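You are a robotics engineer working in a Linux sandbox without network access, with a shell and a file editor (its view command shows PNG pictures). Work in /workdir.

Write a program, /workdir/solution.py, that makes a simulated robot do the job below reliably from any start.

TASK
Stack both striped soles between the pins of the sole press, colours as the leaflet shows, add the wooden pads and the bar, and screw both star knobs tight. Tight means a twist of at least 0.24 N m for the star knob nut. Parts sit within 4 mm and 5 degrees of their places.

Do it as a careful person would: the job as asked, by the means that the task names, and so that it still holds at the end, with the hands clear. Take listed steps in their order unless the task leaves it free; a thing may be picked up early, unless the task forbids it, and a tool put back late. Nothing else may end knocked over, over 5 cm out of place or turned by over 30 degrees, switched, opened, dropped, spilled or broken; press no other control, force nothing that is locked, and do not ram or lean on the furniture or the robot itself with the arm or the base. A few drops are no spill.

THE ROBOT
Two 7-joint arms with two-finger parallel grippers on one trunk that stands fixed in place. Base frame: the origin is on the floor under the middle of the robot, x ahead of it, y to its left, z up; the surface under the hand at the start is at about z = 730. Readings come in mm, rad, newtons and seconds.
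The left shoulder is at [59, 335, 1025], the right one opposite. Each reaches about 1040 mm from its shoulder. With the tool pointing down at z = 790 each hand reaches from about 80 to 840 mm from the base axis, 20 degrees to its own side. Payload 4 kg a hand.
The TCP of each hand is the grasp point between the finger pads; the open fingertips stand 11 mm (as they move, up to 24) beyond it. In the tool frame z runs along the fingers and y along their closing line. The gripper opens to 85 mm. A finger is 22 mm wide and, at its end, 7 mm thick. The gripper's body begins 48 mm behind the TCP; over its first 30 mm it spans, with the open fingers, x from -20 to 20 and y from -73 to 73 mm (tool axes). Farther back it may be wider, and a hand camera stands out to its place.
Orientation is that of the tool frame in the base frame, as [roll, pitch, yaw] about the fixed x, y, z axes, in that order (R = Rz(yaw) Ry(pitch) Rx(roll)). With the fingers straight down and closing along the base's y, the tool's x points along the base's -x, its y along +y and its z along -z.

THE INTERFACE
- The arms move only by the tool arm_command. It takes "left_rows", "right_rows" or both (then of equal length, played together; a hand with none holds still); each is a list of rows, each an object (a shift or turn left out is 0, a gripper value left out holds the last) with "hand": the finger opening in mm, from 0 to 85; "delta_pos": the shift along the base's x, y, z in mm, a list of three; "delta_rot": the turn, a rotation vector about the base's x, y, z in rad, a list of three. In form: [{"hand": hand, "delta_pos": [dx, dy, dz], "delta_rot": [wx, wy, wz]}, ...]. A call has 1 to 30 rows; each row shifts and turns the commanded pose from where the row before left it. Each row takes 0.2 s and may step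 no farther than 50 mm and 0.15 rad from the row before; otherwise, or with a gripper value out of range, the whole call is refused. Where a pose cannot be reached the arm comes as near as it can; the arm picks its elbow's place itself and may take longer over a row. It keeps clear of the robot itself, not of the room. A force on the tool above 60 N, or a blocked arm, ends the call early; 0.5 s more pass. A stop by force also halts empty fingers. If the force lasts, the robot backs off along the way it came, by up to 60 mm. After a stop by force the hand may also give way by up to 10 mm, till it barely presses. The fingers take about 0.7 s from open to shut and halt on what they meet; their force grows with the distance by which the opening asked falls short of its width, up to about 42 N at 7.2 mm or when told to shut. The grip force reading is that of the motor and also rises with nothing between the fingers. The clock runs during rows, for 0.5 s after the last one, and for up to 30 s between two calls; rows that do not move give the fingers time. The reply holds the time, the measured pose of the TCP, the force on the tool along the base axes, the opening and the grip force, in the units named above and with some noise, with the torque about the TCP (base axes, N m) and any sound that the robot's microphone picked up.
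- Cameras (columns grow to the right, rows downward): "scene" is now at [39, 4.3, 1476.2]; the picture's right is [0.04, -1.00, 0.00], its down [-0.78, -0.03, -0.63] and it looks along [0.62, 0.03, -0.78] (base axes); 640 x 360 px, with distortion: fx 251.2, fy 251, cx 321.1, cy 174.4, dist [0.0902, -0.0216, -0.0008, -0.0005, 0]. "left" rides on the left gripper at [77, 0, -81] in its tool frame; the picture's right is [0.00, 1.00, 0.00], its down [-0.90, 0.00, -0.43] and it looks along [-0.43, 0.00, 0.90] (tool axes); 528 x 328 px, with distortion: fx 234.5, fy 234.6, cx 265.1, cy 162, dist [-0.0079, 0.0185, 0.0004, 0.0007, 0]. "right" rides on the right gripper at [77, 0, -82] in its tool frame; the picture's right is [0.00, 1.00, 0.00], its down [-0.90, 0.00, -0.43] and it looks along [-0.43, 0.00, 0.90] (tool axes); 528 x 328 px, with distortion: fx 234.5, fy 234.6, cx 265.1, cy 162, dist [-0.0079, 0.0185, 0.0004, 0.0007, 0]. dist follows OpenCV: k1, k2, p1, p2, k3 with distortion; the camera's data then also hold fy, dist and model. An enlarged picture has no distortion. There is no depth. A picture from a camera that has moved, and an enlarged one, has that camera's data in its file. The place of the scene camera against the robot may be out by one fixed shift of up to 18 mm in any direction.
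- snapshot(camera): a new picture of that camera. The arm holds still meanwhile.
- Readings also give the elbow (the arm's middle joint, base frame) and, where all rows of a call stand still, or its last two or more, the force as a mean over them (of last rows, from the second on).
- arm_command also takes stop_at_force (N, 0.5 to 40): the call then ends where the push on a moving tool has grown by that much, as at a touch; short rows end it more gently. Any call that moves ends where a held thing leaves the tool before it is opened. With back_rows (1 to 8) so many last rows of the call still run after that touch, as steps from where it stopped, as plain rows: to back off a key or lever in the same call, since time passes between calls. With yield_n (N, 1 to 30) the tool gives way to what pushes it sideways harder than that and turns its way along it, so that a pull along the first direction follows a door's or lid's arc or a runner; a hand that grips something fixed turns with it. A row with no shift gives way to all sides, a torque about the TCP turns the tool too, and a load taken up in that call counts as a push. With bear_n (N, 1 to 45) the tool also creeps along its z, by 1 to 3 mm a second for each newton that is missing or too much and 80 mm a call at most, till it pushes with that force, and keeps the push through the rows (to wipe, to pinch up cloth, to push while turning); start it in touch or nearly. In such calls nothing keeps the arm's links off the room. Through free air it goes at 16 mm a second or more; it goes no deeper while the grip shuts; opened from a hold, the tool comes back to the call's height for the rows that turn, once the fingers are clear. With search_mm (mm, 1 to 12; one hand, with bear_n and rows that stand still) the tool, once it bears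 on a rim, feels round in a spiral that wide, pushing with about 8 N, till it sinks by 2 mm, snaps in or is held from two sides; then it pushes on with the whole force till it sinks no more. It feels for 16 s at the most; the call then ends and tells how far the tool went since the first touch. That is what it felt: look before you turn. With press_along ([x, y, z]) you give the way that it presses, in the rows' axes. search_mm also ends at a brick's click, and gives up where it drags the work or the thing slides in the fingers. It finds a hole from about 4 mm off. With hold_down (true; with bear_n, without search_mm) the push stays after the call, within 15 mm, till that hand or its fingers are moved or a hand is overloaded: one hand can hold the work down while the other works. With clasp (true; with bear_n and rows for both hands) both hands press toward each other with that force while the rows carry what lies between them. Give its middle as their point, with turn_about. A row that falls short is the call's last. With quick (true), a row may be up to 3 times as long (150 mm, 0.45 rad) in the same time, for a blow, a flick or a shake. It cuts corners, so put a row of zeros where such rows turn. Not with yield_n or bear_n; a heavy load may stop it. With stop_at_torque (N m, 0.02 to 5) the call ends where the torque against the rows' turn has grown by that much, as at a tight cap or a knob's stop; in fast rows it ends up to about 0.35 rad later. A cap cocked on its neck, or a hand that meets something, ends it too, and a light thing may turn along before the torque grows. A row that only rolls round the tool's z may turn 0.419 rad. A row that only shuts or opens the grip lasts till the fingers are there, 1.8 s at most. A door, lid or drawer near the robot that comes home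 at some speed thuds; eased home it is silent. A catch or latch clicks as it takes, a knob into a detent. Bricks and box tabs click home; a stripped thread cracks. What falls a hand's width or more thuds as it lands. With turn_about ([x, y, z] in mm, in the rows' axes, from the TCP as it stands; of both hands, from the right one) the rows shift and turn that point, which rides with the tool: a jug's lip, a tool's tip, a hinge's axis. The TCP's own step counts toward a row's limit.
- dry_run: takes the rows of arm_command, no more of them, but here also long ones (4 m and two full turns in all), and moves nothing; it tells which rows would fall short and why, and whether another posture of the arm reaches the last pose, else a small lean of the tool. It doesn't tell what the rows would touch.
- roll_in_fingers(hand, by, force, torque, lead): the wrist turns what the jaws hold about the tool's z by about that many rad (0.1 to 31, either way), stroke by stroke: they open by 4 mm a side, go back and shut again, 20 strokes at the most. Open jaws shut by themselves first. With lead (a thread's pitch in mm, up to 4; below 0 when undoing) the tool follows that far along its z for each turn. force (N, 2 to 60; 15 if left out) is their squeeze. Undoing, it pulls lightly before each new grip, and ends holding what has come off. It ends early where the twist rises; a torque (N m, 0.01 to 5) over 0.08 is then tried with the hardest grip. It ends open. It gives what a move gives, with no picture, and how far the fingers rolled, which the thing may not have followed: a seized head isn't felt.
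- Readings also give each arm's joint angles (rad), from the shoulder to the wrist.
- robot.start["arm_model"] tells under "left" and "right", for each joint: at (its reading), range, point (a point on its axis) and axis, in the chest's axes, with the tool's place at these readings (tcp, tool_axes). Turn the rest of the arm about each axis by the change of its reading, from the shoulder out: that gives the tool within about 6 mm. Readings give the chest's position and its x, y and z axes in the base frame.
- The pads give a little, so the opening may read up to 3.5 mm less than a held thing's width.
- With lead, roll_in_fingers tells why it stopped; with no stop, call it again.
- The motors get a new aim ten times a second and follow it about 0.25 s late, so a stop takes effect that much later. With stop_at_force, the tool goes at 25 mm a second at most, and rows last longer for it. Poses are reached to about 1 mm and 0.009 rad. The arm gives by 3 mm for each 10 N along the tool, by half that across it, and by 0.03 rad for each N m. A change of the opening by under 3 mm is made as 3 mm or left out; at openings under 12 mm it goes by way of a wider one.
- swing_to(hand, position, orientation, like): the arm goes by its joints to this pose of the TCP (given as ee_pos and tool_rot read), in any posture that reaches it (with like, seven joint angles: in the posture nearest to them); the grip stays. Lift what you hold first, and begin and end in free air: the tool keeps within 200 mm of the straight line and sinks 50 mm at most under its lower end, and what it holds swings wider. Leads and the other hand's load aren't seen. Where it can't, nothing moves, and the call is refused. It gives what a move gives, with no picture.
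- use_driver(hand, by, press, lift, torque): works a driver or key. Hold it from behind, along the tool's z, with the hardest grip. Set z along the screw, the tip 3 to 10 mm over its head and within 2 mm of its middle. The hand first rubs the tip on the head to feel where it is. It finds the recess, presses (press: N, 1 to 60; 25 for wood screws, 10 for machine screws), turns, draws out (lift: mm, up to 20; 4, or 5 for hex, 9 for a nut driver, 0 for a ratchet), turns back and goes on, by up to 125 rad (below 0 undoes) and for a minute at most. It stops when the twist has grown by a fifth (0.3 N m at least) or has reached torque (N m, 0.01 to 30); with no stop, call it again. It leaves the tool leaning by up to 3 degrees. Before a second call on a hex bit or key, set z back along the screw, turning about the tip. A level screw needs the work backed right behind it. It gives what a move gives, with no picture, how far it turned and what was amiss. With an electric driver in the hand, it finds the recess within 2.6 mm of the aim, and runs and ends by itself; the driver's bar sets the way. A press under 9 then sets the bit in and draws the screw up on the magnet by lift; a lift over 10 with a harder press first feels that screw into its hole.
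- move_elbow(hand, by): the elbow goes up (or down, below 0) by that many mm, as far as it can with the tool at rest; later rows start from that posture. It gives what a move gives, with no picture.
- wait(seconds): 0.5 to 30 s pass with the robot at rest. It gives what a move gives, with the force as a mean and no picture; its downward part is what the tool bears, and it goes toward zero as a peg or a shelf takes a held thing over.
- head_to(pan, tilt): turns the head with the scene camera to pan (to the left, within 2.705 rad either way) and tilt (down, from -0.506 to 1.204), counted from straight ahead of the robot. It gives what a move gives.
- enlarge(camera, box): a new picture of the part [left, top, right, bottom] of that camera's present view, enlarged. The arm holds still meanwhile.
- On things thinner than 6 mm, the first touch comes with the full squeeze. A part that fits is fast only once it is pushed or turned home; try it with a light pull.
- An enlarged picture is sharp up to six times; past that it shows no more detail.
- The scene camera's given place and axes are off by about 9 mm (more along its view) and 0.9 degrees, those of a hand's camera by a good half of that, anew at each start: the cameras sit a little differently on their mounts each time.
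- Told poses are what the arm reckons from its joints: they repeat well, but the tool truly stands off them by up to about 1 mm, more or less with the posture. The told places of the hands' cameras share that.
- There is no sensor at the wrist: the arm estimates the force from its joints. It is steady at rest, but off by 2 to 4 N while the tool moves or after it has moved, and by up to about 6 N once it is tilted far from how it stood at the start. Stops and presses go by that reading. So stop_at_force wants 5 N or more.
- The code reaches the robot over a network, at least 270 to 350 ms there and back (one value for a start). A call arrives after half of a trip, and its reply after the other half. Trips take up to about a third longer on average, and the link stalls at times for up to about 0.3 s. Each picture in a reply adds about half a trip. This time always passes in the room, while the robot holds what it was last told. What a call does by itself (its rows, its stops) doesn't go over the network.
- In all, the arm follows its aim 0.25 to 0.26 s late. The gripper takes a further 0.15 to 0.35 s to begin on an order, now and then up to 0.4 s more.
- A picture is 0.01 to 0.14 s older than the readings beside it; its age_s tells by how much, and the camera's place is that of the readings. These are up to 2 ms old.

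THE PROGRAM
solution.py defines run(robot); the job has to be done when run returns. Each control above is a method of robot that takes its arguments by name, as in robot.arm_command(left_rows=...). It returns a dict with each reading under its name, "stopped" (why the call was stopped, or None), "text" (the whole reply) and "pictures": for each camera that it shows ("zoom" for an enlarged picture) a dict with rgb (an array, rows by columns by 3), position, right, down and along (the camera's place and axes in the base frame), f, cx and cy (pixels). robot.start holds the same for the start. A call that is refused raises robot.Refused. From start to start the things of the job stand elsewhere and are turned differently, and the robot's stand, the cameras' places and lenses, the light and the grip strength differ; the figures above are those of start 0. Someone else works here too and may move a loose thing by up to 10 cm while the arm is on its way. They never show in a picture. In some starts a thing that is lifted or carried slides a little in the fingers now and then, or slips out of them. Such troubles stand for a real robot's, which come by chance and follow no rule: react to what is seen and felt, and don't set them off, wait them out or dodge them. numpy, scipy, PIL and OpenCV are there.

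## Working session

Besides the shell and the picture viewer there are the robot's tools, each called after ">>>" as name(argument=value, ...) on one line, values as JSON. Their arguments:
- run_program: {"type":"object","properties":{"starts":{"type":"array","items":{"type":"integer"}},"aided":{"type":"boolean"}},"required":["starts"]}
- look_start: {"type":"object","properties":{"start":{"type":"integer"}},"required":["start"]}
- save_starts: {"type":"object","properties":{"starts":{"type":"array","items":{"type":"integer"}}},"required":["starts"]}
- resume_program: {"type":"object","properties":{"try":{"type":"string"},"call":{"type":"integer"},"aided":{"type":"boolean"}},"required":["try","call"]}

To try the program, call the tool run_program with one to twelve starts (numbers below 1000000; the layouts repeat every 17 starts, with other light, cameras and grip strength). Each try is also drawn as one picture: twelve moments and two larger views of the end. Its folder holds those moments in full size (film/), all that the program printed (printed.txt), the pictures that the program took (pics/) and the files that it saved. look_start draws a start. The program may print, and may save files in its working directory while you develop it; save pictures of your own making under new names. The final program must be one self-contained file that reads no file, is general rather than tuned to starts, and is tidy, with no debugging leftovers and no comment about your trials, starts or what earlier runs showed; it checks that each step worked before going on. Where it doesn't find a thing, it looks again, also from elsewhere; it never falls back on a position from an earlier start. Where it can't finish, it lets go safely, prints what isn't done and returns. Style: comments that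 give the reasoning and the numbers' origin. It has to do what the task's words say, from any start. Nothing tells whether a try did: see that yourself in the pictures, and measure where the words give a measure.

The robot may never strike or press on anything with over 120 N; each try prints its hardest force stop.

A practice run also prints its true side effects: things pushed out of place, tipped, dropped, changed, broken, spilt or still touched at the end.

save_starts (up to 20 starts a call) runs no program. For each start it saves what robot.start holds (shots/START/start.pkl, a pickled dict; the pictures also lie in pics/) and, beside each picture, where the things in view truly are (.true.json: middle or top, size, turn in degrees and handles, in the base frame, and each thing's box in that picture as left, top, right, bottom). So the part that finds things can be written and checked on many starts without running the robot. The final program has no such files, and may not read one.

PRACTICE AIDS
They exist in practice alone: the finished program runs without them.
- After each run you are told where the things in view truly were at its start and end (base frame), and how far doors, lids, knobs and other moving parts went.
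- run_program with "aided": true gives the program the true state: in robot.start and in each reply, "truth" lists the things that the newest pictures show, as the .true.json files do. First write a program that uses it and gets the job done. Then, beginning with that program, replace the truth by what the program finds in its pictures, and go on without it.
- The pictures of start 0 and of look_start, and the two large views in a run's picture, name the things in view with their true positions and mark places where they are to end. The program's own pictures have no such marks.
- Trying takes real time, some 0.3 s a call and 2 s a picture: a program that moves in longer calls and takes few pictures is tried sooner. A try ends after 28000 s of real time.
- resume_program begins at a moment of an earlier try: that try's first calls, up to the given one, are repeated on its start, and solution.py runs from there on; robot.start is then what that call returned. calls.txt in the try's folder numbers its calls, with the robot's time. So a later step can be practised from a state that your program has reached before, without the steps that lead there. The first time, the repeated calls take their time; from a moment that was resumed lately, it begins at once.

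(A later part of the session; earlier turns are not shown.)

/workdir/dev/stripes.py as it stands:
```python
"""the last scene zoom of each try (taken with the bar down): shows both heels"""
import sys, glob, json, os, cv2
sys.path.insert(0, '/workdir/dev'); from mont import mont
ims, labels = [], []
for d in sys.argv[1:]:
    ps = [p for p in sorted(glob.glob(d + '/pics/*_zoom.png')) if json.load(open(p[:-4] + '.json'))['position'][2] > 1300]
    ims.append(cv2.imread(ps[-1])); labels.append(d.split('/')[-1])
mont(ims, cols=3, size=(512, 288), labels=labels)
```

>>> run_program(starts=[156,157,158,159,160,161,162,163,164,165,166,167])

```text
start 156: the program ran to its end; ended at 1345 s after 469 calls; force stops 0; side effects: none; picture: runs/046_start156/film.png
truly, at the start (base frame, mm): black sole layer middle [666.0, 221.0, 745.0], turned 84.0 degrees; orange sole layer middle [496.0, 327.0, 745.0], turned 84.0 degrees; white sole layer middle [657.0, 133.0, 745.0], turned 84.0 degrees; blue sole layer middle [478.0, 151.0, 745.0], turned 84.0 degrees; yellow sole layer middle [675.0, 308.0, 745.0], turned 84.0 degrees; pressure pad middle [487.0, 239.0, 749.0], turned 84.0 degrees; black sole layer middle [493.0, -410.0, 745.0], turned -83.0 degrees; orange sole layer middle [682.0, -475.0, 745.0], turned -83.0 degrees; white sole layer middle [482.0, -322.0, 745.0], turned -83.0 degrees; blue sole layer middle [672.0, -388.0, 745.0], turned -83.0 degrees; yellow sole layer middle [504.0, -497.0, 745.0], turned -83.0 degrees; pressure pad middle [661.0, -300.0, 749.0], turned -83.0 degrees; press bar middle [704.0, -69.0, 737.0], turned -94.0 degrees; star knob nut middle [423.0, -32.0, 740.0], turned 17.0 degrees; star knob nut middle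 [394.0, -151.0, 740.0], turned 153.0 degrees; slatted rest middle [577.0, 230.0, 736.0], turned -96.0 degrees
truly, at the end (base frame, mm): black sole layer middle [550.0, -22.0, 745.0], turned 91.0 degrees; orange sole layer middle [550.0, -23.0, 751.0], turned 91.0 degrees; white sole layer middle [549.0, -22.0, 757.0], turned 91.0 degrees; blue sole layer middle [550.0, -23.0, 763.0], turned 90.0 degrees; yellow sole layer middle [550.0, -22.0, 769.0], turned 90.0 degrees; pressure pad middle [550.0, -23.0, 779.0], turned 90.0 degrees; black sole layer middle [550.0, -117.0, 745.0], turned -90.0 degrees; orange sole layer middle [550.0, -117.0, 751.0], turned -91.0 degrees; white sole layer middle [550.0, -117.0, 757.0], turned -90.0 degrees; blue sole layer middle [550.0, -117.0, 763.0], turned -90.0 degrees; yellow sole layer middle [550.0, -117.0, 769.0], turned -91.0 degrees; pressure pad middle [551.0, -117.0, 778.0], turned -90.0 degrees; press bar middle [550.0, -70.0, 793.0], turned -90.0 degrees; star knob nut middle [550.0, -186.0, 810.0], turned 76.0 degrees; star knob nut middle [550.0, 46.0, 810.0], turned 46.0 degrees; header card middle [545.0, -658.0, 805.0], turned 0.0 degrees
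The left knob holds a twist of 0.47 N m.
The right knob holds a twist of 0.66 N m.
The left knob holds a twist of 0.48 N m.
The job is done.

start 157: the program ran to its end; ended at 1324 s after 470 calls; force stops 0; side effects: none; picture: runs/046_start157/film.png
truly, at the start (base frame, mm): black sole layer middle [726.0, 336.0, 745.0], turned 84.0 degrees; orange sole layer middle [557.0, 443.0, 745.0], turned 84.0 degrees; white sole layer middle [716.0, 248.0, 745.0], turned 84.0 degrees; blue sole layer middle [537.0, 269.0, 745.0], turned 84.0 degrees; yellow sole layer middle [736.0, 423.0, 745.0], turned 84.0 degrees; pressure pad middle [547.0, 356.0, 749.0], turned 84.0 degrees; black sole layer middle [543.0, -303.0, 745.0], turned -82.0 degrees; orange sole layer middle [734.0, -364.0, 745.0], turned -82.0 degrees; white sole layer middle [531.0, -216.0, 745.0], turned -82.0 degrees; blue sole layer middle [722.0, -277.0, 745.0], turned -82.0 degrees; yellow sole layer middle [556.0, -390.0, 745.0], turned -82.0 degrees; pressure pad middle [709.0, -190.0, 749.0], turned -82.0 degrees; press bar middle [775.0, 51.0, 737.0], turned -83.0 degrees; star knob nut middle [500.0, 37.0, 740.0], turned 106.0 degrees; star knob nut middle [478.0, -25.0, 740.0], turned 39.0 degrees; slatted rest middle [633.0, -291.0, 736.0], turned -82.0 degrees
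truly, at the end (base frame, mm): black sole layer middle [650.0, 77.0, 745.0], turned 90.0 degrees; orange sole layer middle [650.0, 78.0, 751.0], turned 90.0 degrees; white sole layer middle [650.0, 78.0, 757.0], turned 91.0 degrees; blue sole layer middle [650.0, 78.0, 763.0], turned 90.0 degrees; yellow sole layer middle [650.0, 77.0, 769.0], turned 90.0 degrees; pressure pad middle [650.0, 77.0, 779.0], turned 90.0 degrees; black sole layer middle [649.0, -18.0, 745.0], turned -90.0 degrees; orange sole layer middle [649.0, -18.0, 751.0], turned -90.0 degrees; white sole layer middle [649.0, -18.0, 757.0], turned -91.0 degrees; blue sole layer middle [649.0, -18.0, 763.0], turned -91.0 degrees; yellow sole layer middle [649.0, -18.0, 768.0], turned -91.0 degrees; pressure pad middle [650.0, -18.0, 778.0], turned -90.0 degrees; press bar middle [650.0, 30.0, 793.0], turned -90.0 degrees; star knob nut middle [650.0, 146.0, 810.0], turned 37.0 degrees; star knob nut middle [650.0, -86.0, 810.0], turned 64.0 degrees; header card middle [645.0, -558.0, 805.0], turned 0.0 degrees
The left knob holds a twist of 0.52 N m.
The right knob holds a twist of 0.73 N m.
The left knob holds a twist of 0.54 N m.
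The job is done.

start 158: the program ran to its end; ended at 1399 s after 494 calls; force stops 0; side effects: none; picture: runs/046_start158/film.png
truly, at the start (base frame, mm): black sole layer middle [755.0, 349.0, 745.0], turned 85.0 degrees; orange sole layer middle [583.0, 452.0, 745.0], turned 85.0 degrees; white sole layer middle [747.0, 261.0, 745.0], turned 85.0 degrees; blue sole layer middle [568.0, 276.0, 745.0], turned 85.0 degrees; yellow sole layer middle [762.0, 437.0, 745.0], turned 85.0 degrees; pressure pad middle [575.0, 364.0, 749.0], turned 85.0 degrees; black sole layer middle [576.0, -282.0, 745.0], turned -80.0 degrees; orange sole layer middle [769.0, -338.0, 745.0], turned -80.0 degrees; white sole layer middle [561.0, -196.0, 745.0], turned -80.0 degrees; blue sole layer middle [754.0, -251.0, 745.0], turned -80.0 degrees; yellow sole layer middle [591.0, -369.0, 745.0], turned -80.0 degrees; pressure pad middle [736.0, -143.0, 749.0], turned 100.0 degrees; press bar middle [794.0, 51.0, 737.0], turned -83.0 degrees; star knob nut middle [532.0, -59.0, 740.0], turned 135.0 degrees; star knob nut middle [487.0, 98.0, 740.0], turned -101.0 degrees; slatted rest middle [665.0, 357.0, 736.0], turned -95.0 degrees
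truly, at the end (base frame, mm): black sole layer middle [650.0, 77.0, 745.0], turned 90.0 degrees; orange sole layer middle [650.0, 78.0, 751.0], turned 91.0 degrees; white sole layer middle [650.0, 77.0, 757.0], turned 90.0 degrees; blue sole layer middle [650.0, 78.0, 763.0], turned 91.0 degrees; yellow sole layer middle [650.0, 78.0, 769.0], turned 90.0 degrees; pressure pad middle [650.0, 78.0, 779.0], turned 90.0 degrees; black sole layer middle [650.0, -18.0, 745.0], turned -91.0 degrees; orange sole layer middle [650.0, -18.0, 751.0], turned -90.0 degrees; white sole layer middle [649.0, -18.0, 757.0], turned -91.0 degrees; blue sole layer middle [650.0, -18.0, 763.0], turned -90.0 degrees; yellow sole layer middle [650.0, -17.0, 769.0], turned -91.0 degrees; pressure pad middle [650.0, -18.0, 778.0], turned -90.0 degrees; press bar middle [650.0, 30.0, 793.0], turned -90.0 degrees; star knob nut middle [650.0, -86.0, 810.0], turned -126.0 degrees; star knob nut middle [650.0, 146.0, 810.0], turned 176.0 degrees; header card middle [645.0, -558.0, 805.0], turned 0.0 degrees
The bar: the left arm did not arrive (stopped in row 7 (left hand): the held thing left the tool; the commanded pose is now the measured one).
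The bar: the left arm did not arrive (stopped in row 6 (left hand): the held thing left the tool; the commanded pose is now the measured one).
The left knob holds a twist of 0.61 N m.
The right knob holds a twist of 0.65 N m.
The left knob holds a twist of 0.42 N m.
The job is done.

start 159: the program ran to its end; ended at 1356 s after 472 calls; force stops 0; side effects: none; picture: runs/046_start159/film.png
truly, at the start (base frame, mm): black sole layer middle [672.0, 359.0, 745.0], turned 91.0 degrees; orange sole layer middle [491.0, 445.0, 745.0], turned 91.0 degrees; white sole layer middle [673.0, 271.0, 745.0], turned 91.0 degrees; blue sole layer middle [493.0, 269.0, 745.0], turned 91.0 degrees; yellow sole layer middle [671.0, 447.0, 745.0], turned 91.0 degrees; pressure pad middle [492.0, 357.0, 749.0], turned 91.0 degrees; black sole layer middle [575.0, -291.0, 745.0], turned -81.0 degrees; orange sole layer middle [766.0, -351.0, 745.0], turned -81.0 degrees; white sole layer middle [562.0, -204.0, 745.0], turned -81.0 degrees; blue sole layer middle [753.0, -264.0, 745.0], turned -81.0 degrees; yellow sole layer middle [588.0, -378.0, 745.0], turned -81.0 degrees; pressure pad middle [740.0, -177.0, 749.0], turned -81.0 degrees; press bar middle [758.0, 47.0, 737.0], turned -86.0 degrees; star knob nut middle [469.0, 116.0, 740.0], turned 111.0 degrees; star knob nut middle [482.0, 6.0, 740.0], turned -178.0 degrees; slatted rest middle [664.0, -278.0, 736.0], turned -81.0 degrees
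truly, at the end (base frame, mm): black sole layer middle [599.0, 78.0, 745.0], turned 91.0 degrees; orange sole layer middle [600.0, 78.0, 751.0], turned 90.0 degrees; white sole layer middle [600.0, 78.0, 757.0], turned 90.0 degrees; blue sole layer middle [599.0, 78.0, 763.0], turned 90.0 degrees; yellow sole layer middle [600.0, 78.0, 769.0], turned 91.0 degrees; pressure pad middle [600.0, 78.0, 779.0], turned 90.0 degrees; black sole layer middle [599.0, -18.0, 745.0], turned -90.0 degrees; orange sole layer middle [600.0, -18.0, 751.0], turned -91.0 degrees; white sole layer middle [599.0, -17.0, 757.0], turned -90.0 degrees; blue sole layer middle [599.0, -17.0, 763.0], turned -90.0 degrees; yellow sole layer middle [599.0, -18.0, 768.0], turned -91.0 degrees; pressure pad middle [600.0, -18.0, 778.0], turned -90.0 degrees; press bar middle [601.0, 30.0, 793.0], turned -90.0 degrees; star knob nut middle [600.0, 146.0, 810.0], turned 45.0 degrees; star knob nut middle [600.0, -86.0, 810.0], turned -75.0 degrees; header card middle [595.0, -558.0, 805.0], turned 0.0 degrees
The left knob holds a twist of 0.54 N m.
The right knob holds a twist of 0.74 N m.
The left knob holds a twist of 0.56 N m.
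The job is done.

start 160: the program ran to its end; ended at 1364 s after 471 calls; force stops 0; side effects: none; picture: runs/046_start160/film.png
truly, at the start (base frame, mm): black sole layer middle [633.0, 175.0, 745.0], turned 88.0 degrees; orange sole layer middle [456.0, 269.0, 745.0], turned 88.0 degrees; white sole layer middle [629.0, 87.0, 745.0], turned 88.0 degrees; blue sole layer middle [450.0, 93.0, 745.0], turned 88.0 degrees; yellow sole layer middle [636.0, 263.0, 745.0], turned 88.0 degrees; pressure pad middle [453.0, 181.0, 749.0], turned 88.0 degrees; black sole layer middle [441.0, -429.0, 745.0], turned -90.0 degrees; orange sole layer middle [621.0, -518.0, 745.0], turned -90.0 degrees; white sole layer middle [441.0, -341.0, 745.0], turned -90.0 degrees; blue sole layer middle [621.0, -430.0, 745.0], turned -90.0 degrees; yellow sole layer middle [441.0, -517.0, 745.0], turned -90.0 degrees; pressure pad middle [621.0, -342.0, 749.0], turned -90.0 degrees; press bar middle [683.0, -113.0, 737.0], turned -92.0 degrees; star knob nut middle [368.0, -224.0, 740.0], turned -84.0 degrees; star knob nut middle [436.0, -134.0, 740.0], turned 39.0 degrees; slatted rest middle [543.0, 178.0, 736.0], turned -92.0 degrees
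truly, at the end (base frame, mm): black sole layer middle [550.0, -73.0, 745.0], turned 90.0 degrees; orange sole layer middle [550.0, -72.0, 751.0], turned 91.0 degrees; white sole layer middle [550.0, -72.0, 757.0], turned 90.0 degrees; blue sole layer middle [549.0, -72.0, 763.0], turned 90.0 degrees; yellow sole layer middle [550.0, -72.0, 769.0], turned 90.0 degrees; pressure pad middle [549.0, -73.0, 779.0], turned 90.0 degrees; black sole layer middle [550.0, -167.0, 745.0], turned -90.0 degrees; orange sole layer middle [550.0, -168.0, 751.0], turned -91.0 degrees; white sole layer middle [550.0, -167.0, 757.0], turned -91.0 degrees; blue sole layer middle [550.0, -168.0, 763.0], turned -90.0 degrees; yellow sole layer middle [549.0, -168.0, 769.0], turned -91.0 degrees; pressure pad middle [549.0, -167.0, 778.0], turned -90.0 degrees; press bar middle [550.0, -120.0, 793.0], turned -90.0 degrees; star knob nut middle [550.0, -4.0, 810.0], turned 180.0 degrees; star knob nut middle [550.0, -236.0, 810.0], turned 144.0 degrees; slatted rest middle [531.0, -430.0, 736.0], turned -90.0 degrees
The left knob holds a twist of 0.51 N m.
The right knob holds a twist of 0.72 N m.
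The left knob holds a twist of 0.70 N m.
The job is done.

start 161: the program ran to its end; ended at 1376 s after 477 calls; force stops 0; side effects: none; picture: runs/046_start161/film.png
truly, at the start (base frame, mm): black sole layer middle [703.0, 415.0, 745.0], turned 87.0 degrees; orange sole layer middle [527.0, 511.0, 745.0], turned 87.0 degrees; white sole layer middle [699.0, 327.0, 745.0], turned 87.0 degrees; blue sole layer middle [519.0, 335.0, 745.0], turned 87.0 degrees; yellow sole layer middle [707.0, 502.0, 745.0], turned 87.0 degrees; pressure pad middle [523.0, 423.0, 749.0], turned 87.0 degrees; black sole layer middle [464.0, -236.0, 745.0], turned -95.0 degrees; orange sole layer middle [636.0, -341.0, 745.0], turned -95.0 degrees; white sole layer middle [473.0, -149.0, 745.0], turned -95.0 degrees; blue sole layer middle [644.0, -253.0, 745.0], turned -95.0 degrees; yellow sole layer middle [456.0, -324.0, 745.0], turned -95.0 degrees; pressure pad middle [652.0, -165.0, 749.0], turned -95.0 degrees; press bar middle [691.0, 86.0, 737.0], turned -100.0 degrees; star knob nut middle [375.0, -36.0, 740.0], turned -53.0 degrees; star knob nut middle [392.0, 102.0, 740.0], turned -7.0 degrees; slatted rest middle [613.0, 419.0, 736.0], turned -93.0 degrees
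truly, at the end (base frame, mm): black sole layer middle [549.0, 128.0, 745.0], turned 90.0 degrees; orange sole layer middle [549.0, 128.0, 751.0], turned 91.0 degrees; white sole layer middle [549.0, 128.0, 757.0], turned 91.0 degrees; blue sole layer middle [550.0, 128.0, 763.0], turned 91.0 degrees; yellow sole layer middle [549.0, 128.0, 769.0], turned 91.0 degrees; pressure pad middle [550.0, 128.0, 779.0], turned 90.0 degrees; white sole layer middle [550.0, 32.0, 757.0], turned -91.0 degrees; blue sole layer middle [549.0, 32.0, 763.0], turned -91.0 degrees; pressure pad middle [549.0, 33.0, 778.0], turned -90.0 degrees; press bar middle [550.0, 80.0, 793.0], turned -90.0 degrees; star knob nut middle [550.0, 196.0, 810.0], turned -106.0 degrees; star knob nut middle [550.0, -36.0, 810.0], turned 57.0 degrees; header card middle [545.0, -508.0, 805.0], turned 0.0 degrees; one-slot divider middle [545.0, -543.0, 755.0], turned 0.0 degrees; three-slot divider middle [545.0, -581.0, 755.0], turned 0.0 degrees; one-slot divider middle [545.0, -619.0, 755.0], turned 0.0 degrees
The left knob holds a twist of 0.83 N m.
The right knob holds a twist of 0.54 N m.
The left knob holds a twist of 0.69 N m.
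The job is done.

start 162: the program ran to its end; ended at 1396 s after 479 calls; force stops 0; side effects: none; picture: runs/046_start162/film.png
truly, at the start (base frame, mm): black sole layer middle [696.0, 195.0, 745.0], turned 85.0 degrees; orange sole layer middle [525.0, 299.0, 745.0], turned 85.0 degrees; white sole layer middle [688.0, 107.0, 745.0], turned 85.0 degrees; blue sole layer middle [509.0, 124.0, 745.0], turned 85.0 degrees; yellow sole layer middle [704.0, 282.0, 745.0], turned 85.0 degrees; pressure pad middle [517.0, 211.0, 749.0], turned 85.0 degrees; black sole layer middle [519.0, -439.0, 745.0], turned -79.0 degrees; orange sole layer middle [712.0, -492.0, 745.0], turned -79.0 degrees; white sole layer middle [502.0, -352.0, 745.0], turned -79.0 degrees; blue sole layer middle [695.0, -405.0, 745.0], turned -79.0 degrees; yellow sole layer middle [535.0, -525.0, 745.0], turned -79.0 degrees; pressure pad middle [679.0, -319.0, 749.0], turned -79.0 degrees; press bar middle [718.0, -98.0, 737.0], turned -94.0 degrees; star knob nut middle [470.0, -152.0, 740.0], turned 98.0 degrees; star knob nut middle [455.0, -39.0, 740.0], turned 55.0 degrees; slatted rest middle [607.0, -422.0, 736.0], turned -79.0 degrees
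truly, at the end (base frame, mm): black sole layer middle [599.0, -72.0, 745.0], turned 91.0 degrees; orange sole layer middle [600.0, -72.0, 751.0], turned 91.0 degrees; white sole layer middle [599.0, -72.0, 757.0], turned 91.0 degrees; blue sole layer middle [600.0, -73.0, 763.0], turned 91.0 degrees; yellow sole layer middle [599.0, -72.0, 769.0], turned 91.0 degrees; pressure pad middle [600.0, -72.0, 779.0], turned 90.0 degrees; black sole layer middle [600.0, -168.0, 745.0], turned -91.0 degrees; orange sole layer middle [600.0, -167.0, 751.0], turned -91.0 degrees; white sole layer middle [601.0, -167.0, 757.0], turned -91.0 degrees; blue sole layer middle [600.0, -168.0, 763.0], turned -91.0 degrees; yellow sole layer middle [600.0, -168.0, 769.0], turned -91.0 degrees; pressure pad middle [600.0, -168.0, 778.0], turned -90.0 degrees; press bar middle [601.0, -120.0, 793.0], turned -90.0 degrees; star knob nut middle [600.0, -236.0, 810.0], turned 173.0 degrees; star knob nut middle [600.0, -4.0, 810.0], turned -45.0 degrees; header card middle [595.0, -708.0, 805.0], turned 0.0 degrees
The right knob: it is not where it was.
The left knob holds a twist of 0.58 N m.
The right knob holds a twist of 0.51 N m.
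The left knob holds a twist of 0.61 N m.
The job is done.

start 163: the program ran to its end; ended at 1429 s after 513 calls; force stops 0; side effects: none; picture: runs/046_start163/film.png
truly, at the start (base frame, mm): black sole layer middle [728.0, 305.0, 745.0], turned 87.0 degrees; orange sole layer middle [553.0, 404.0, 745.0], turned 87.0 degrees; white sole layer middle [723.0, 217.0, 745.0], turned 87.0 degrees; blue sole layer middle [543.0, 228.0, 745.0], turned 87.0 degrees; yellow sole layer middle [733.0, 393.0, 745.0], turned 87.0 degrees; pressure pad middle [548.0, 316.0, 749.0], turned 87.0 degrees; black sole layer middle [561.0, -352.0, 745.0], turned -77.0 degrees; orange sole layer middle [756.0, -396.0, 745.0], turned -77.0 degrees; white sole layer middle [541.0, -266.0, 745.0], turned -77.0 degrees; blue sole layer middle [736.0, -311.0, 745.0], turned -77.0 degrees; yellow sole layer middle [581.0, -437.0, 745.0], turned -77.0 degrees; pressure pad middle [716.0, -225.0, 749.0], turned -77.0 degrees; press bar middle [796.0, -10.0, 737.0], turned -91.0 degrees; star knob nut middle [469.0, 33.0, 740.0], turned -165.0 degrees; star knob nut middle [484.0, -45.0, 740.0], turned 69.0 degrees; slatted rest middle [649.0, -332.0, 736.0], turned -77.0 degrees
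truly, at the end (base frame, mm): black sole layer middle [649.0, 28.0, 745.0], turned 91.0 degrees; orange sole layer middle [650.0, 28.0, 751.0], turned 91.0 degrees; white sole layer middle [650.0, 27.0, 757.0], turned 91.0 degrees; blue sole layer middle [650.0, 27.0, 763.0], turned 91.0 degrees; yellow sole layer middle [650.0, 28.0, 769.0], turned 90.0 degrees; pressure pad middle [649.0, 28.0, 779.0], turned 89.0 degrees; orange sole layer middle [651.0, -67.0, 751.0], turned -91.0 degrees; white sole layer middle [650.0, -68.0, 757.0], turned -91.0 degrees; blue sole layer middle [650.0, -68.0, 763.0], turned -91.0 degrees; yellow sole layer middle [650.0, -67.0, 769.0], turned -90.0 degrees; pressure pad middle [650.0, -68.0, 778.0], turned -90.0 degrees; press bar middle [650.0, -19.0, 793.0], turned -90.0 degrees; star knob nut middle [650.0, 96.0, 810.0], turned 109.0 degrees; star knob nut middle [650.0, -136.0, 810.0], turned 120.0 degrees; header card middle [645.0, -608.0, 805.0], turned 0.0 degrees; one-slot divider middle [645.0, -643.0, 755.0], turned 0.0 degrees
The left pad: the left arm did not arrive (stopped in row 5 (left hand): the held thing left the tool; the commanded pose is now the measured one).
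The left knob: it is not where it was.
The left knob holds a twist of 0.55 N m.
The right knob holds a twist of 0.67 N m.
The left knob holds a twist of 0.68 N m.
The job is done.

start 164: the program ran to its end; ended at 1347 s after 477 calls; force stops 0; side effects: none; picture: runs/046_start164/film.png
truly, at the start (base frame, mm): black sole layer middle [710.0, 182.0, 745.0], turned 87.0 degrees; orange sole layer middle [534.0, 278.0, 745.0], turned 87.0 degrees; white sole layer middle [706.0, 94.0, 745.0], turned 87.0 degrees; blue sole layer middle [527.0, 102.0, 745.0], turned 87.0 degrees; yellow sole layer middle [714.0, 269.0, 745.0], turned 87.0 degrees; pressure pad middle [530.0, 190.0, 749.0], turned 87.0 degrees; black sole layer middle [529.0, -441.0, 745.0], turned -80.0 degrees; orange sole layer middle [722.0, -496.0, 745.0], turned -80.0 degrees; white sole layer middle [514.0, -355.0, 745.0], turned -80.0 degrees; blue sole layer middle [706.0, -409.0, 745.0], turned -80.0 degrees; yellow sole layer middle [545.0, -528.0, 745.0], turned -80.0 degrees; pressure pad middle [691.0, -323.0, 749.0], turned -80.0 degrees; press bar middle [723.0, -120.0, 737.0], turned -90.0 degrees; star knob nut middle [433.0, -182.0, 740.0], turned 121.0 degrees; star knob nut middle [455.0, -120.0, 740.0], turned 70.0 degrees; slatted rest middle [621.0, 186.0, 736.0], turned -93.0 degrees
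truly, at the end (base frame, mm): black sole layer middle [599.0, -72.0, 745.0], turned 91.0 degrees; orange sole layer middle [600.0, -72.0, 751.0], turned 91.0 degrees; white sole layer middle [599.0, -72.0, 757.0], turned 91.0 degrees; blue sole layer middle [599.0, -72.0, 763.0], turned 91.0 degrees; yellow sole layer middle [599.0, -72.0, 769.0], turned 90.0 degrees; pressure pad middle [600.0, -72.0, 779.0], turned 90.0 degrees; black sole layer middle [600.0, -167.0, 745.0], turned -91.0 degrees; orange sole layer middle [600.0, -168.0, 751.0], turned -90.0 degrees; white sole layer middle [600.0, -168.0, 757.0], turned -90.0 degrees; blue sole layer middle [601.0, -168.0, 763.0], turned -90.0 degrees; yellow sole layer middle [600.0, -168.0, 769.0], turned -91.0 degrees; pressure pad middle [599.0, -168.0, 778.0], turned -90.0 degrees; press bar middle [600.0, -120.0, 793.0], turned -90.0 degrees; star knob nut middle [600.0, -236.0, 810.0], turned -147.0 degrees; star knob nut middle [600.0, -4.0, 810.0], turned -42.0 degrees; header card middle [595.0, -708.0, 805.0], turned 0.0 degrees
The left knob holds a twist of 0.89 N m.
The right knob holds a twist of 0.76 N m.
The left knob holds a twist of 0.70 N m.
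The job is done.

start 165: the program ran to its end; ended at 1352 s after 473 calls; force stops 0; side effects: none; picture: runs/046_start165/film.png
truly, at the start (base frame, mm): black sole layer middle [702.0, 180.0, 745.0], turned 88.0 degrees; orange sole layer middle [526.0, 275.0, 745.0], turned 88.0 degrees; white sole layer middle [698.0, 92.0, 745.0], turned 88.0 degrees; blue sole layer middle [518.0, 99.0, 745.0], turned 88.0 degrees; yellow sole layer middle [706.0, 268.0, 745.0], turned 88.0 degrees; pressure pad middle [522.0, 187.0, 749.0], turned 88.0 degrees; black sole layer middle [526.0, -449.0, 745.0], turned -91.0 degrees; orange sole layer middle [705.0, -540.0, 745.0], turned -91.0 degrees; white sole layer middle [527.0, -361.0, 745.0], turned -91.0 degrees; blue sole layer middle [706.0, -452.0, 745.0], turned -91.0 degrees; yellow sole layer middle [525.0, -537.0, 745.0], turned -91.0 degrees; pressure pad middle [707.0, -364.0, 749.0], turned -91.0 degrees; press bar middle [717.0, -106.0, 737.0], turned -89.0 degrees; star knob nut middle [484.0, -67.0, 740.0], turned -47.0 degrees; star knob nut middle [419.0, -82.0, 740.0], turned 177.0 degrees; slatted rest middle [616.0, -451.0, 736.0], turned -91.0 degrees
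truly, at the end (base frame, mm): black sole layer middle [600.0, -72.0, 745.0], turned 91.0 degrees; orange sole layer middle [599.0, -72.0, 751.0], turned 91.0 degrees; white sole layer middle [600.0, -72.0, 757.0], turned 91.0 degrees; blue sole layer middle [600.0, -72.0, 763.0], turned 91.0 degrees; yellow sole layer middle [600.0, -72.0, 769.0], turned 91.0 degrees; pressure pad middle [600.0, -72.0, 779.0], turned 90.0 degrees; black sole layer middle [600.0, -168.0, 745.0], turned -91.0 degrees; orange sole layer middle [600.0, -168.0, 751.0], turned -90.0 degrees; white sole layer middle [600.0, -168.0, 757.0], turned -90.0 degrees; blue sole layer middle [600.0, -168.0, 763.0], turned -90.0 degrees; yellow sole layer middle [600.0, -167.0, 768.0], turned -90.0 degrees; pressure pad middle [600.0, -168.0, 778.0], turned -90.0 degrees; press bar middle [600.0, -121.0, 793.0], turned -90.0 degrees; star knob nut middle [600.0, -236.0, 810.0], turned 72.0 degrees; star knob nut middle [600.0, -4.0, 810.0], turned 108.0 degrees; header card middle [595.0, -708.0, 805.0], turned 0.0 degrees
The left knob holds a twist of 0.65 N m.
The right knob holds a twist of 0.90 N m.
The left knob holds a twist of 0.77 N m.
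The job is done.

start 166: the program ran to its end; ended at 1326 s after 457 calls; force stops 0; side effects: none; picture: runs/046_start166/film.png
truly, at the start (base frame, mm): black sole layer middle [697.0, 213.0, 745.0], turned 91.0 degrees; orange sole layer middle [515.0, 297.0, 745.0], turned 91.0 degrees; white sole layer middle [700.0, 125.0, 745.0], turned 91.0 degrees; blue sole layer middle [520.0, 121.0, 745.0], turned 91.0 degrees; yellow sole layer middle [695.0, 301.0, 745.0], turned 91.0 degrees; pressure pad middle [517.0, 209.0, 749.0], turned 91.0 degrees; black sole layer middle [496.0, -466.0, 745.0], turned -82.0 degrees; orange sole layer middle [686.0, -530.0, 745.0], turned -82.0 degrees; white sole layer middle [484.0, -379.0, 745.0], turned -82.0 degrees; blue sole layer middle [674.0, -442.0, 745.0], turned -82.0 degrees; yellow sole layer middle [507.0, -553.0, 745.0], turned -82.0 degrees; pressure pad middle [662.0, -355.0, 749.0], turned -82.0 degrees; press bar middle [721.0, -102.0, 737.0], turned -95.0 degrees; star knob nut middle [411.0, -146.0, 740.0], turned -94.0 degrees; star knob nut middle [434.0, -276.0, 740.0], turned 88.0 degrees; slatted rest middle [608.0, 211.0, 736.0], turned -89.0 degrees
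truly, at the end (base frame, mm): black sole layer middle [550.0, -73.0, 745.0], turned 91.0 degrees; orange sole layer middle [550.0, -72.0, 751.0], turned 90.0 degrees; white sole layer middle [549.0, -72.0, 757.0], turned 91.0 degrees; blue sole layer middle [550.0, -73.0, 763.0], turned 91.0 degrees; yellow sole layer middle [550.0, -73.0, 769.0], turned 91.0 degrees; pressure pad middle [550.0, -72.0, 779.0], turned 90.0 degrees; black sole layer middle [550.0, -168.0, 745.0], turned -91.0 degrees; orange sole layer middle [550.0, -168.0, 751.0], turned -91.0 degrees; white sole layer middle [550.0, -168.0, 757.0], turned -91.0 degrees; blue sole layer middle [550.0, -167.0, 763.0], turned -91.0 degrees; yellow sole layer middle [550.0, -168.0, 768.0], turned -90.0 degrees; pressure pad middle [550.0, -167.0, 778.0], turned -90.0 degrees; press bar middle [550.0, -120.0, 793.0], turned -90.0 degrees; star knob nut middle [550.0, -236.0, 810.0], turned -10.0 degrees; star knob nut middle [550.0, -4.0, 810.0], turned 61.0 degrees; header card middle [545.0, -708.0, 805.0], turned 0.0 degrees
The left knob holds a twist of 0.41 N m.
The right knob holds a twist of 0.47 N m.
The left knob holds a twist of 0.36 N m.
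The job is done.

start 167: the program ran to its end; ended at 1380 s after 479 calls; force stops 0; side effects: none; picture: runs/046_start167/film.png
truly, at the start (base frame, mm): black sole layer middle [629.0, 261.0, 745.0], turned 88.0 degrees; orange sole layer middle [452.0, 354.0, 745.0], turned 88.0 degrees; white sole layer middle [626.0, 173.0, 745.0], turned 88.0 degrees; blue sole layer middle [447.0, 178.0, 745.0], turned 88.0 degrees; yellow sole layer middle [632.0, 348.0, 745.0], turned 88.0 degrees; pressure pad middle [449.0, 266.0, 749.0], turned 88.0 degrees; black sole layer middle [537.0, -328.0, 745.0], turned -101.0 degrees; orange sole layer middle [698.0, -447.0, 745.0], turned -101.0 degrees; white sole layer middle [553.0, -241.0, 745.0], turned -101.0 degrees; blue sole layer middle [714.0, -361.0, 745.0], turned -101.0 degrees; yellow sole layer middle [521.0, -414.0, 745.0], turned -101.0 degrees; pressure pad middle [757.0, -234.0, 748.0], turned 96.0 degrees; press bar middle [725.0, -10.0, 737.0], turned -85.0 degrees; star knob nut middle [389.0, 63.0, 740.0], turned -91.0 degrees; star knob nut middle [423.0, -113.0, 740.0], turned -154.0 degrees; slatted rest middle [539.0, 264.0, 736.0], turned -92.0 degrees
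truly, at the end (base frame, mm): black sole layer middle [549.0, 28.0, 745.0], turned 90.0 degrees; orange sole layer middle [550.0, 27.0, 751.0], turned 90.0 degrees; white sole layer middle [549.0, 28.0, 757.0], turned 90.0 degrees; blue sole layer middle [550.0, 28.0, 763.0], turned 90.0 degrees; yellow sole layer middle [549.0, 28.0, 769.0], turned 91.0 degrees; pressure pad middle [549.0, 28.0, 779.0], turned 90.0 degrees; black sole layer middle [550.0, -68.0, 745.0], turned -91.0 degrees; orange sole layer middle [549.0, -68.0, 751.0], turned -91.0 degrees; white sole layer middle [549.0, -68.0, 757.0], turned -90.0 degrees; blue sole layer middle [550.0, -68.0, 763.0], turned -91.0 degrees; pressure pad middle [549.0, -67.0, 778.0], turned -89.0 degrees; press bar middle [551.0, -21.0, 793.0], turned -90.0 degrees; star knob nut middle [550.0, 96.0, 810.0], turned -176.0 degrees; star knob nut middle [550.0, -136.0, 810.0], turned -59.0 degrees; header card middle [545.0, -608.0, 805.0], turned 0.0 degrees; one-slot divider middle [545.0, -643.0, 755.0], turned 0.0 degrees
The right pad: it is not where it was.
The left knob holds a twist of 0.69 N m.
The right knob holds a twist of 0.48 N m.
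The left knob holds a twist of 0.56 N m.
The job is done.
```

```bash
cd /workdir && cmp solution.py keep/final_046.py && echo same && wc solution.py && python dev/stripes.py runs/046_start161 runs/046_start163 runs/046_start167; ls -la tmp/all.png; ls runs | tail -15
```

```text
same
 1464  9110 70835 solution.py
-rw-r--r-- 1 agent agent 589155 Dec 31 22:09 tmp/all.png
045_start13
045_start141
045_start7
046_start156
046_start157
046_start158
046_start159
046_start160
046_start161
046_start162
046_start163
046_start164
046_start165
046_start166
046_start167
```

```bash
cd /workdir && sed -n 1,260p solution.py
```

```text
"""Stacks two striped soles in the sole press, adds the pads and the bar, and tightens both knobs.

Every thing is found by its outline: a coarse search in a picture redrawn as seen from above, then
a fit of the thing's edges to the picture. The clearances (0.8 mm at the pins and the studs) are
smaller than the errors of the told poses, so each part is lined up from a picture that shows both
the part in the fingers and the press: what is wrong with that camera's place then cancels.

Each step is checked by a look or by feel. After a setback the hand lays down what it holds, the
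part is sought again and the step begins anew; a part that has fallen upside down is turned over by
passing it from hand to hand.

Units are mm, rad and N. Poses are 4 x 4 matrices in the base frame.
"""
from collections import namedtuple
from contextlib import suppress
from dataclasses import dataclass, replace
from itertools import product

import cv2
import numpy as np
from scipy.interpolate import CubicSpline
from scipy.optimize import least_squares
from scipy.spatial.transform import Rotation


# ------------------------------------------------------------------------------------ poses

def shift(x=0.0, y=0.0, z=0.0):
    pose = np.eye(4)
    pose[:3, 3] = x, y, z
    return pose


def turn(x=0.0, y=0.0, z=0.0):
    """The turn given by a rotation vector."""
    pose = np.eye(4)
    pose[:3, :3] = Rotation.from_rotvec([x, y, z]).as_matrix()
    return pose


def inverse(pose):
    return np.linalg.inv(pose)


def apply(pose, points):
    return np.asarray(points, float) @ pose[:3, :3].T + pose[:3, 3]


def corners_of(low, high):
    return np.array(list(product(*zip(low, high))))


def rotvec(pose):
    return Rotation.from_matrix(pose[:3, :3]).as_rotvec()


def difference(a, b):
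    """The shift and the turn that take pose a to pose b, in a's axes."""
    step = inverse(a) @ b
    return np.r_[step[:3, 3], rotvec(step)]


def stepped(pose, step):
    """The counterpart of difference."""
    return pose @ shift(*step[:3]) @ turn(*step[3:])


def yaw_of(pose):
    return np.arctan2(pose[1, 0], pose[0, 0])


def tilt_of(pose):
    return np.arccos(np.clip(pose[2, 2], -1, 1))


def distance(a, b):
    return np.linalg.norm(a[:3, 3] - b[:3, 3])


def levelled(pose):
    return shift(*pose[:3, 3]) @ turn(z=yaw_of(pose))


def raised(pose, by):
    return shift(z=by) @ pose


def wrapped(angle, period=2 * np.pi):
    return (angle + period / 2) % period - period / 2


# ----------------------------------------------------------------------------------- things
# All sizes are measured from enlarged hand camera pictures taken from several sides. A thing's
# origin is the middle of its top face. The press has x toward the toes and y to the left.

SIDES = {1: "left", -1: "right"}
TABLE_Z = 730.0  # from the task
COLOURS = ("black", "orange", "white", "blue", "yellow")  # the leaflet's steps 2 to 6, bottom first
PLATE_SIZE, PLATE_HEIGHT = (188.0, 268.0), 12.0
LAYER_HEIGHT, PAD_HEIGHT = 6.0, 14.0
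SOLE_Y = 47.6  # each sole's middle lies this far to its side of the plate's middle
PIN_HEIGHT, PIN_RADIUS = 42.0, 3.0
RIGHT_PINS = ((-70.5, -67.1), (-70.0, -29.4), (32.9, -80.3), (36.7, -14.5), (69.1, -60.8), (72.5, -23.6))
STUD_Y, STUD_HEIGHT, STUD_RADIUS, STUD_PITCH = 116.0, 76.0, 4.0, 1.25  # M8
BAR_SIZE, BAR_HEIGHT, BAR_HOLE_RADIUS = (26.0, 262.0), 14.0, 4.75
KNOB_HEIGHT, STAR_HEIGHT, KNOB_HOLE_RADIUS = 21.0, 13.5, 4.25
THREAD_LENGTH = 7.7  # a knob slides onto its stud up to this far from the bar
TIGHT = 0.24  # N m, from the task

# The right sole's outline, anticlockwise, x toward the toe; the left one is its mirror image.
SOLE_OUTLINE = np.array([
    (73.1, 16.6), (67.3, 23.2), (59.0, 27.0), (50.0, 28.9), (41.0, 29.4), (31.9, 28.5),
    (23.1, 26.5), (14.5, 23.8), (6.1, 20.7), (-2.3, 17.7), (-10.8, 15.3), (-19.5, 14.5),
    (-28.3, 15.3), (-37.0, 17.0), (-45.8, 18.9), (-55.0, 19.6), (-64.2, 17.3), (-71.3, 11.5),
    (-74.4, 3.2), (-74.3, -5.8), (-71.0, -13.7), (-64.6, -18.7), (-56.5, -21.0), (-47.8, -21.9),
    (-38.7, -22.2), (-29.7, -22.4), (-20.8, -23.2), (-12.0, -24.4), (-3.1, -25.8), (5.7, -27.4),
    (14.6, -28.8), (23.5, -29.4), (32.2, -28.9), (40.8, -27.2), (49.0, -24.1), (56.6, -19.8),
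    (63.1, -14.4), (68.7, -8.1), (73.0, -0.4), (74.7, 8.1)])

# The columns of an outline, which has one row for each of its points.
POINT, OUTWARD, WALL, PAINTED = slice(0, 3), slice(3, 6), 6, 7


def outline(xy, wall, painted=False):
    """A closed edge with the material on its left, over a side wall that goes `wall` mm down."""
    along = np.roll(xy, -1, 0) - np.roll(xy, 1, 0)
    along /= np.linalg.norm(along, axis=1, keepdims=True)
    one = np.ones(len(xy))
    return np.c_[xy, 0 * one, along[:, 1], -along[:, 0], 0 * one, wall * one, painted * one]


def sole_outline(side, wall, painted=False):
    corners = SOLE_OUTLINE if side < 0 else SOLE_OUTLINE[::-1] * [1, -1]
    curve = CubicSpline(np.arange(len(corners) + 1), np.r_[corners, corners[:1]], bc_type="periodic")
    return outline(curve(np.arange(0, len(corners), 0.25)), wall, painted)


def box_outline(size, wall, spacing):
    corners = np.array([(1, -1), (1, 1), (-1, 1), (-1, -1)]) * np.array(size) / 2
    sides = []
    for a, b in zip(corners, np.roll(corners, -1, 0)):
        length = np.linalg.norm(b - a)
        xy = np.linspace(a, b, max(int(length / spacing), 12))
        sides.append(outline(xy, wall)[1:-1])  # the corners are rounded
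    return np.vstack(sides)


def hole_outline(y, radius):
    angle = np.linspace(2 * np.pi, 0, 24, endpoint=False)
    return outline(np.c_[radius * np.cos(angle), y + radius * np.sin(angle)], 0.0)


def knob_outline(depth):
    """The star, with its upper face so far below the mouth of the hole."""
    angle = np.linspace(0, 2 * np.pi, 80, endpoint=False)
    radius = 16.7 + 1.75 * np.cos(5 * angle)  # five lobes, one of them on the x axis
    star = outline(np.c_[radius * np.cos(angle), radius * np.sin(angle)], STAR_HEIGHT)
    star[:, POINT] -= [0, 0, depth]
    return np.r_[star, hole_outline(0.0, KNOB_HOLE_RADIUS)]


def painted_sole(side):
    """The white line on the plate: 1.5 mm wide, just inside the sole's edge."""
    line = sole_outline(side, 0.0, painted=True)[::2]
    line[:, POINT] += [0, side * SOLE_Y, 0] - 0.75 * line[:, OUTWARD]
    return line


# place: the pose of the fingertips' middle, x along the pads; width: the thing's, between them;
# shut: the opening to ask for; leans, rolls: the turns of the hand that it allows, about the
# closing line and across it; offsets: the shifts along x that it allows.
Handle = namedtuple("Handle", "place width shut leans rolls offsets", defaults=((0.0,), (0.0,), (0.0,)))
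# edges: its outline; spots: (x, y, colour) on its top; period: the turn after which it looks alike;
# overturned: whether this is how it looks when it has fallen and lies upside down.
Thing = namedtuple("Thing", "name edges spots height period handle overturned", defaults=(None, False))


def sole_part(side, colour):
    """A pad or a layer: the right way up, and overturned.

    It is taken at the waist, where there are no pins. Overturned, it is taken across the narrowest
    line through the ball, which leaves the waist to the other hand.
    """
    leans = np.linspace(-0.42, 0.42, 13)
    if colour == "wood":
        name, height = "pad", PAD_HEIGHT
        # Here the edges are parallel over the 22 mm of a finger, so that the grip cannot twist it.
        waist = Handle(shift(-25.2, side * 3.2, 3.5 - height) @ turn(z=side * 0.066), 39.8, 0.0, leans)
    else:
        name, height = colour + " layer", LAYER_HEIGHT
        # Foam squeezes out of a shallow grip, so the tips go below its bottom, 3 mm clear of the
        # slat under its heel. On so thin a thing the jaws first shut with their full force, to
        # 28 mm. Asked for more than that, they spring back and may lose it; 28 mm gives 12 to 16 N.
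        waist = Handle(shift(-23.2, side * 3.4, -1.5 - height) @ turn(z=side * 0.066), 39.8, 28.0, leans)
    ball = Handle(shift(32.4, 0, waist.place[2, 3]) @ turn(z=side * 0.26), 56.4, waist.shut and 44.6, leans)
    spots = [(x, 0, colour) for x in (-55, -30, 0, 25, 50)]
    thing = Thing(name, sole_outline(side, height), spots, height, 2 * np.pi, waist)
    return thing, thing._replace(edges=sole_outline(-side, height), handle=ball, overturned=True)


def squeezed(thing, gap):
    """The thing as it looks between fingers with that gap: foam gets narrower all along."""
    if not thing.handle.shut:
        return thing
    place, edges = thing.handle.place, thing.edges.copy()
    narrower = np.diag([1, min((gap - 0.5) / thing.handle.width, 1), 1, 1])
    edges[:, POINT] = apply(place @ narrower @ inverse(place), edges[:, POINT])
    return thing._replace(edges=edges)


PLATE_EDGES = box_outline(PLATE_SIZE, PLATE_HEIGHT, 5.0)
PRESS_LINES = Thing("press", np.r_[painted_sole(1), painted_sole(-1)],
                    [(x, y, "green") for x in (-50, 50) for y in (-105, 0, 105)], PLATE_HEIGHT, 2 * np.pi)
PRESS = PRESS_LINES._replace(edges=np.r_[PLATE_EDGES, PRESS_LINES.edges])
# The bar lies behind the press, often beyond the reach of an upright hand.
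BAR = Thing("bar", np.r_[box_outline(BAR_SIZE, BAR_HEIGHT, 3.0), hole_outline(STUD_Y, BAR_HOLE_RADIUS),
                         hole_outline(-STUD_Y, BAR_HOLE_RADIUS)],
            [(0, STUD_Y, "hole"), (0, -STUD_Y, "hole"), (0, 0, "grey")], BAR_HEIGHT, np.pi,
            Handle(shift(z=1.5 - BAR_HEIGHT) @ turn(z=np.pi / 2), BAR_SIZE[0], 0.0,
                   np.linspace(-0.64, 0.64, 9), np.linspace(-0.21, 0.21, 13), np.linspace(-36, 36, 7)))
# The pads close on the star's lobes, alike from all sides. The hand has to be upright, since it
# turns the knob about its own axis.
KNOB = Thing("knob", knob_outline(0.0), [(x, y, "black") for x in (-7, 7) for y in (-7, 7)], KNOB_HEIGHT,
             2 * np.pi / 5, Handle(shift(z=1.5 - STAR_HEIGHT), 34.3, 0.0))
# The hand that takes it over has room only crosswise to this grip.
OVERTURNED_KNOB = KNOB._replace(edges=knob_outline(KNOB_HEIGHT - STAR_HEIGHT), overturned=True,
                                handle=KNOB.handle._replace(place=shift(z=2.5 - KNOB_HEIGHT) @ turn(z=np.pi / 2)))


def press_tops():
    """Points on the upper edges of the press itself: what a hand from above may hit."""
    posts = [(x, side * y, PIN_HEIGHT, PIN_RADIUS) for x, y in RIGHT_PINS for side in (1, -1)]
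    posts += [(0, side * STUD_Y, STUD_HEIGHT, STUD_RADIUS) for side in (1, -1)]
    rims = [(x + radius * np.cos(angle), y + radius * np.sin(angle), z)
            for x, y, z, radius in posts for angle in np.arange(8) * np.pi / 4]
    return np.r_[PLATE_EDGES[:, POINT], rims]


# --------------------------------------------------------------------------------- pictures

def camera_pose(picture):
    pose = shift(*picture["position"])
    axes = np.c_[picture["right"], picture["down"], picture["along"]]
    pose[:3, :3] = Rotation.from_matrix(axes).as_matrix()
    return pose


def enlarged(robot, camera, pose, points):
    """A new picture, as much enlarged as still shows the points to the camera at that pose."""
    lens = robot.start["pictures"][camera]
    size = np.array(lens["rgb"].shape[1::-1], float)
    local = apply(inverse(pose), points)
    uv = np.clip(local[:, :2] / np.maximum(local[:, 2:], 1.0) * lens["f"] + [lens["cx"], lens["cy"]], 0, size)
    half = size / 2 * max(*(np.ptp(uv, axis=0) / size), 1 / 6)  # past six times there is no more detail
    middle = np.clip((uv.min(0) + uv.max(0)) / 2, half, size - half)
    box = np.round(np.r_[middle - half, middle + half]).tolist()
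    return robot.enlarge(camera=camera, box=box)["pictures"]["zoom"]


def around(thing, pose, margin):
```

View /workdir/tmp/all.png

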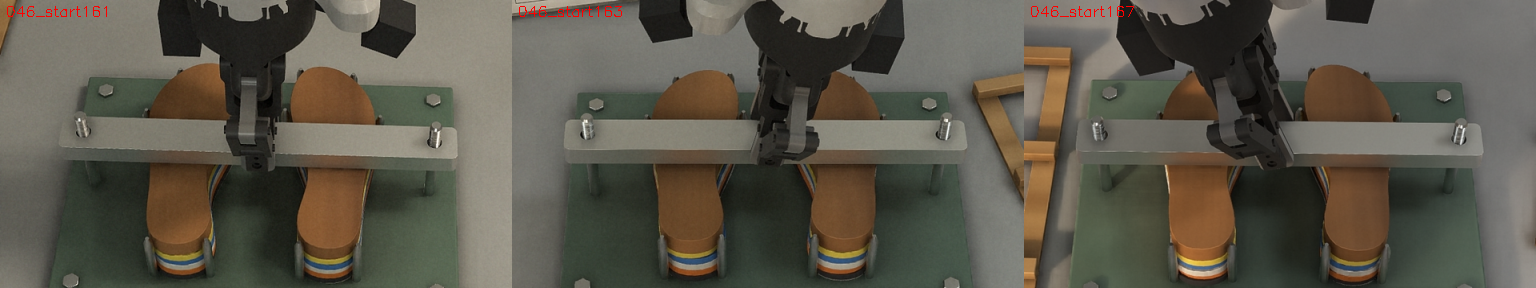

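```bash
cd /workdir && cat dev/stripes.py; for s in 156 157 158 159 160 161 162 163 164 165 166 167; do echo "== $s"; cat runs/046_start$s/printed.txt; done; ls runs/046_start161 runs/046_start161/film
```

```text
"""the last scene zoom of each try (taken with the bar down): shows both heels"""
import sys, glob, json, os, cv2
sys.path.insert(0, '/workdir/dev'); from mont import mont
ims, labels = [], []
for d in sys.argv[1:]:
    ps = [p for p in sorted(glob.glob(d + '/pics/*_zoom.png')) if json.load(open(p[:-4] + '.json'))['position'][2] > 1300]
    ims.append(cv2.imread(ps[-1])); labels.append(d.split('/')[-1])
mont(ims, cols=3, size=(512, 288), labels=labels)
== 156
The left knob holds a twist of 0.47 N m.
The right knob holds a twist of 0.66 N m.
The left knob holds a twist of 0.48 N m.
The job is done.
== 157
The left knob holds a twist of 0.52 N m.
The right knob holds a twist of 0.73 N m.
The left knob holds a twist of 0.54 N m.
The job is done.
== 158
The bar: the left arm did not arrive (stopped in row 7 (left hand): the held thing left the tool; the commanded pose is now the measured one).
The bar: the left arm did not arrive (stopped in row 6 (left hand): the held thing left the tool; the commanded pose is now the measured one).
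The left knob holds a twist of 0.61 N m.
The right knob holds a twist of 0.65 N m.
The left knob holds a twist of 0.42 N m.
The job is done.
== 159
The left knob holds a twist of 0.54 N m.
The right knob holds a twist of 0.74 N m.
The left knob holds a twist of 0.56 N m.
The job is done.
== 160
The left knob holds a twist of 0.51 N m.
The right knob holds a twist of 0.72 N m.
The left knob holds a twist of 0.70 N m.
The job is done.
== 161
The left knob holds a twist of 0.83 N m.
The right knob holds a twist of 0.54 N m.
The left knob holds a twist of 0.69 N m.
The job is done.
== 162
The right knob: it is not where it was.
The left knob holds a twist of 0.58 N m.
The right knob holds a twist of 0.51 N m.
The left knob holds a twist of 0.61 N m.
The job is done.
== 163
The left pad: the left arm did not arrive (stopped in row 5 (left hand): the held thing left the tool; the commanded pose is now the measured one).
The left knob: it is not where it was.
The left knob holds a twist of 0.55 N m.
The right knob holds a twist of 0.67 N m.
The left knob holds a twist of 0.68 N m.
The job is done.
== 164
The left knob holds a twist of 0.89 N m.
The right knob holds a twist of 0.76 N m.
The left knob holds a twist of 0.70 N m.
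The job is done.
== 165
The left knob holds a twist of 0.65 N m.
The right knob holds a twist of 0.90 N m.
The left knob holds a twist of 0.77 N m.
The job is done.
== 166
The left knob holds a twist of 0.41 N m.
The right knob holds a twist of 0.47 N m.
The left knob holds a twist of 0.36 N m.
The job is done.
== 167
The right pad: it is not where it was.
The left knob holds a twist of 0.69 N m.
The right knob holds a twist of 0.48 N m.
The left knob holds a twist of 0.56 N m.
The job is done.
runs/046_start161:
calls.txt
film
film.png
pics
printed.txt
solution.py

runs/046_start161/film:
00_0s.png
01_37s.png
02_86s.png
03_139s.png
04_205s.png
05_289s.png
06_357s.png
07_493s.png
08_717s.png
09_977s.png
10_1230s.png
11_1376s.png
```

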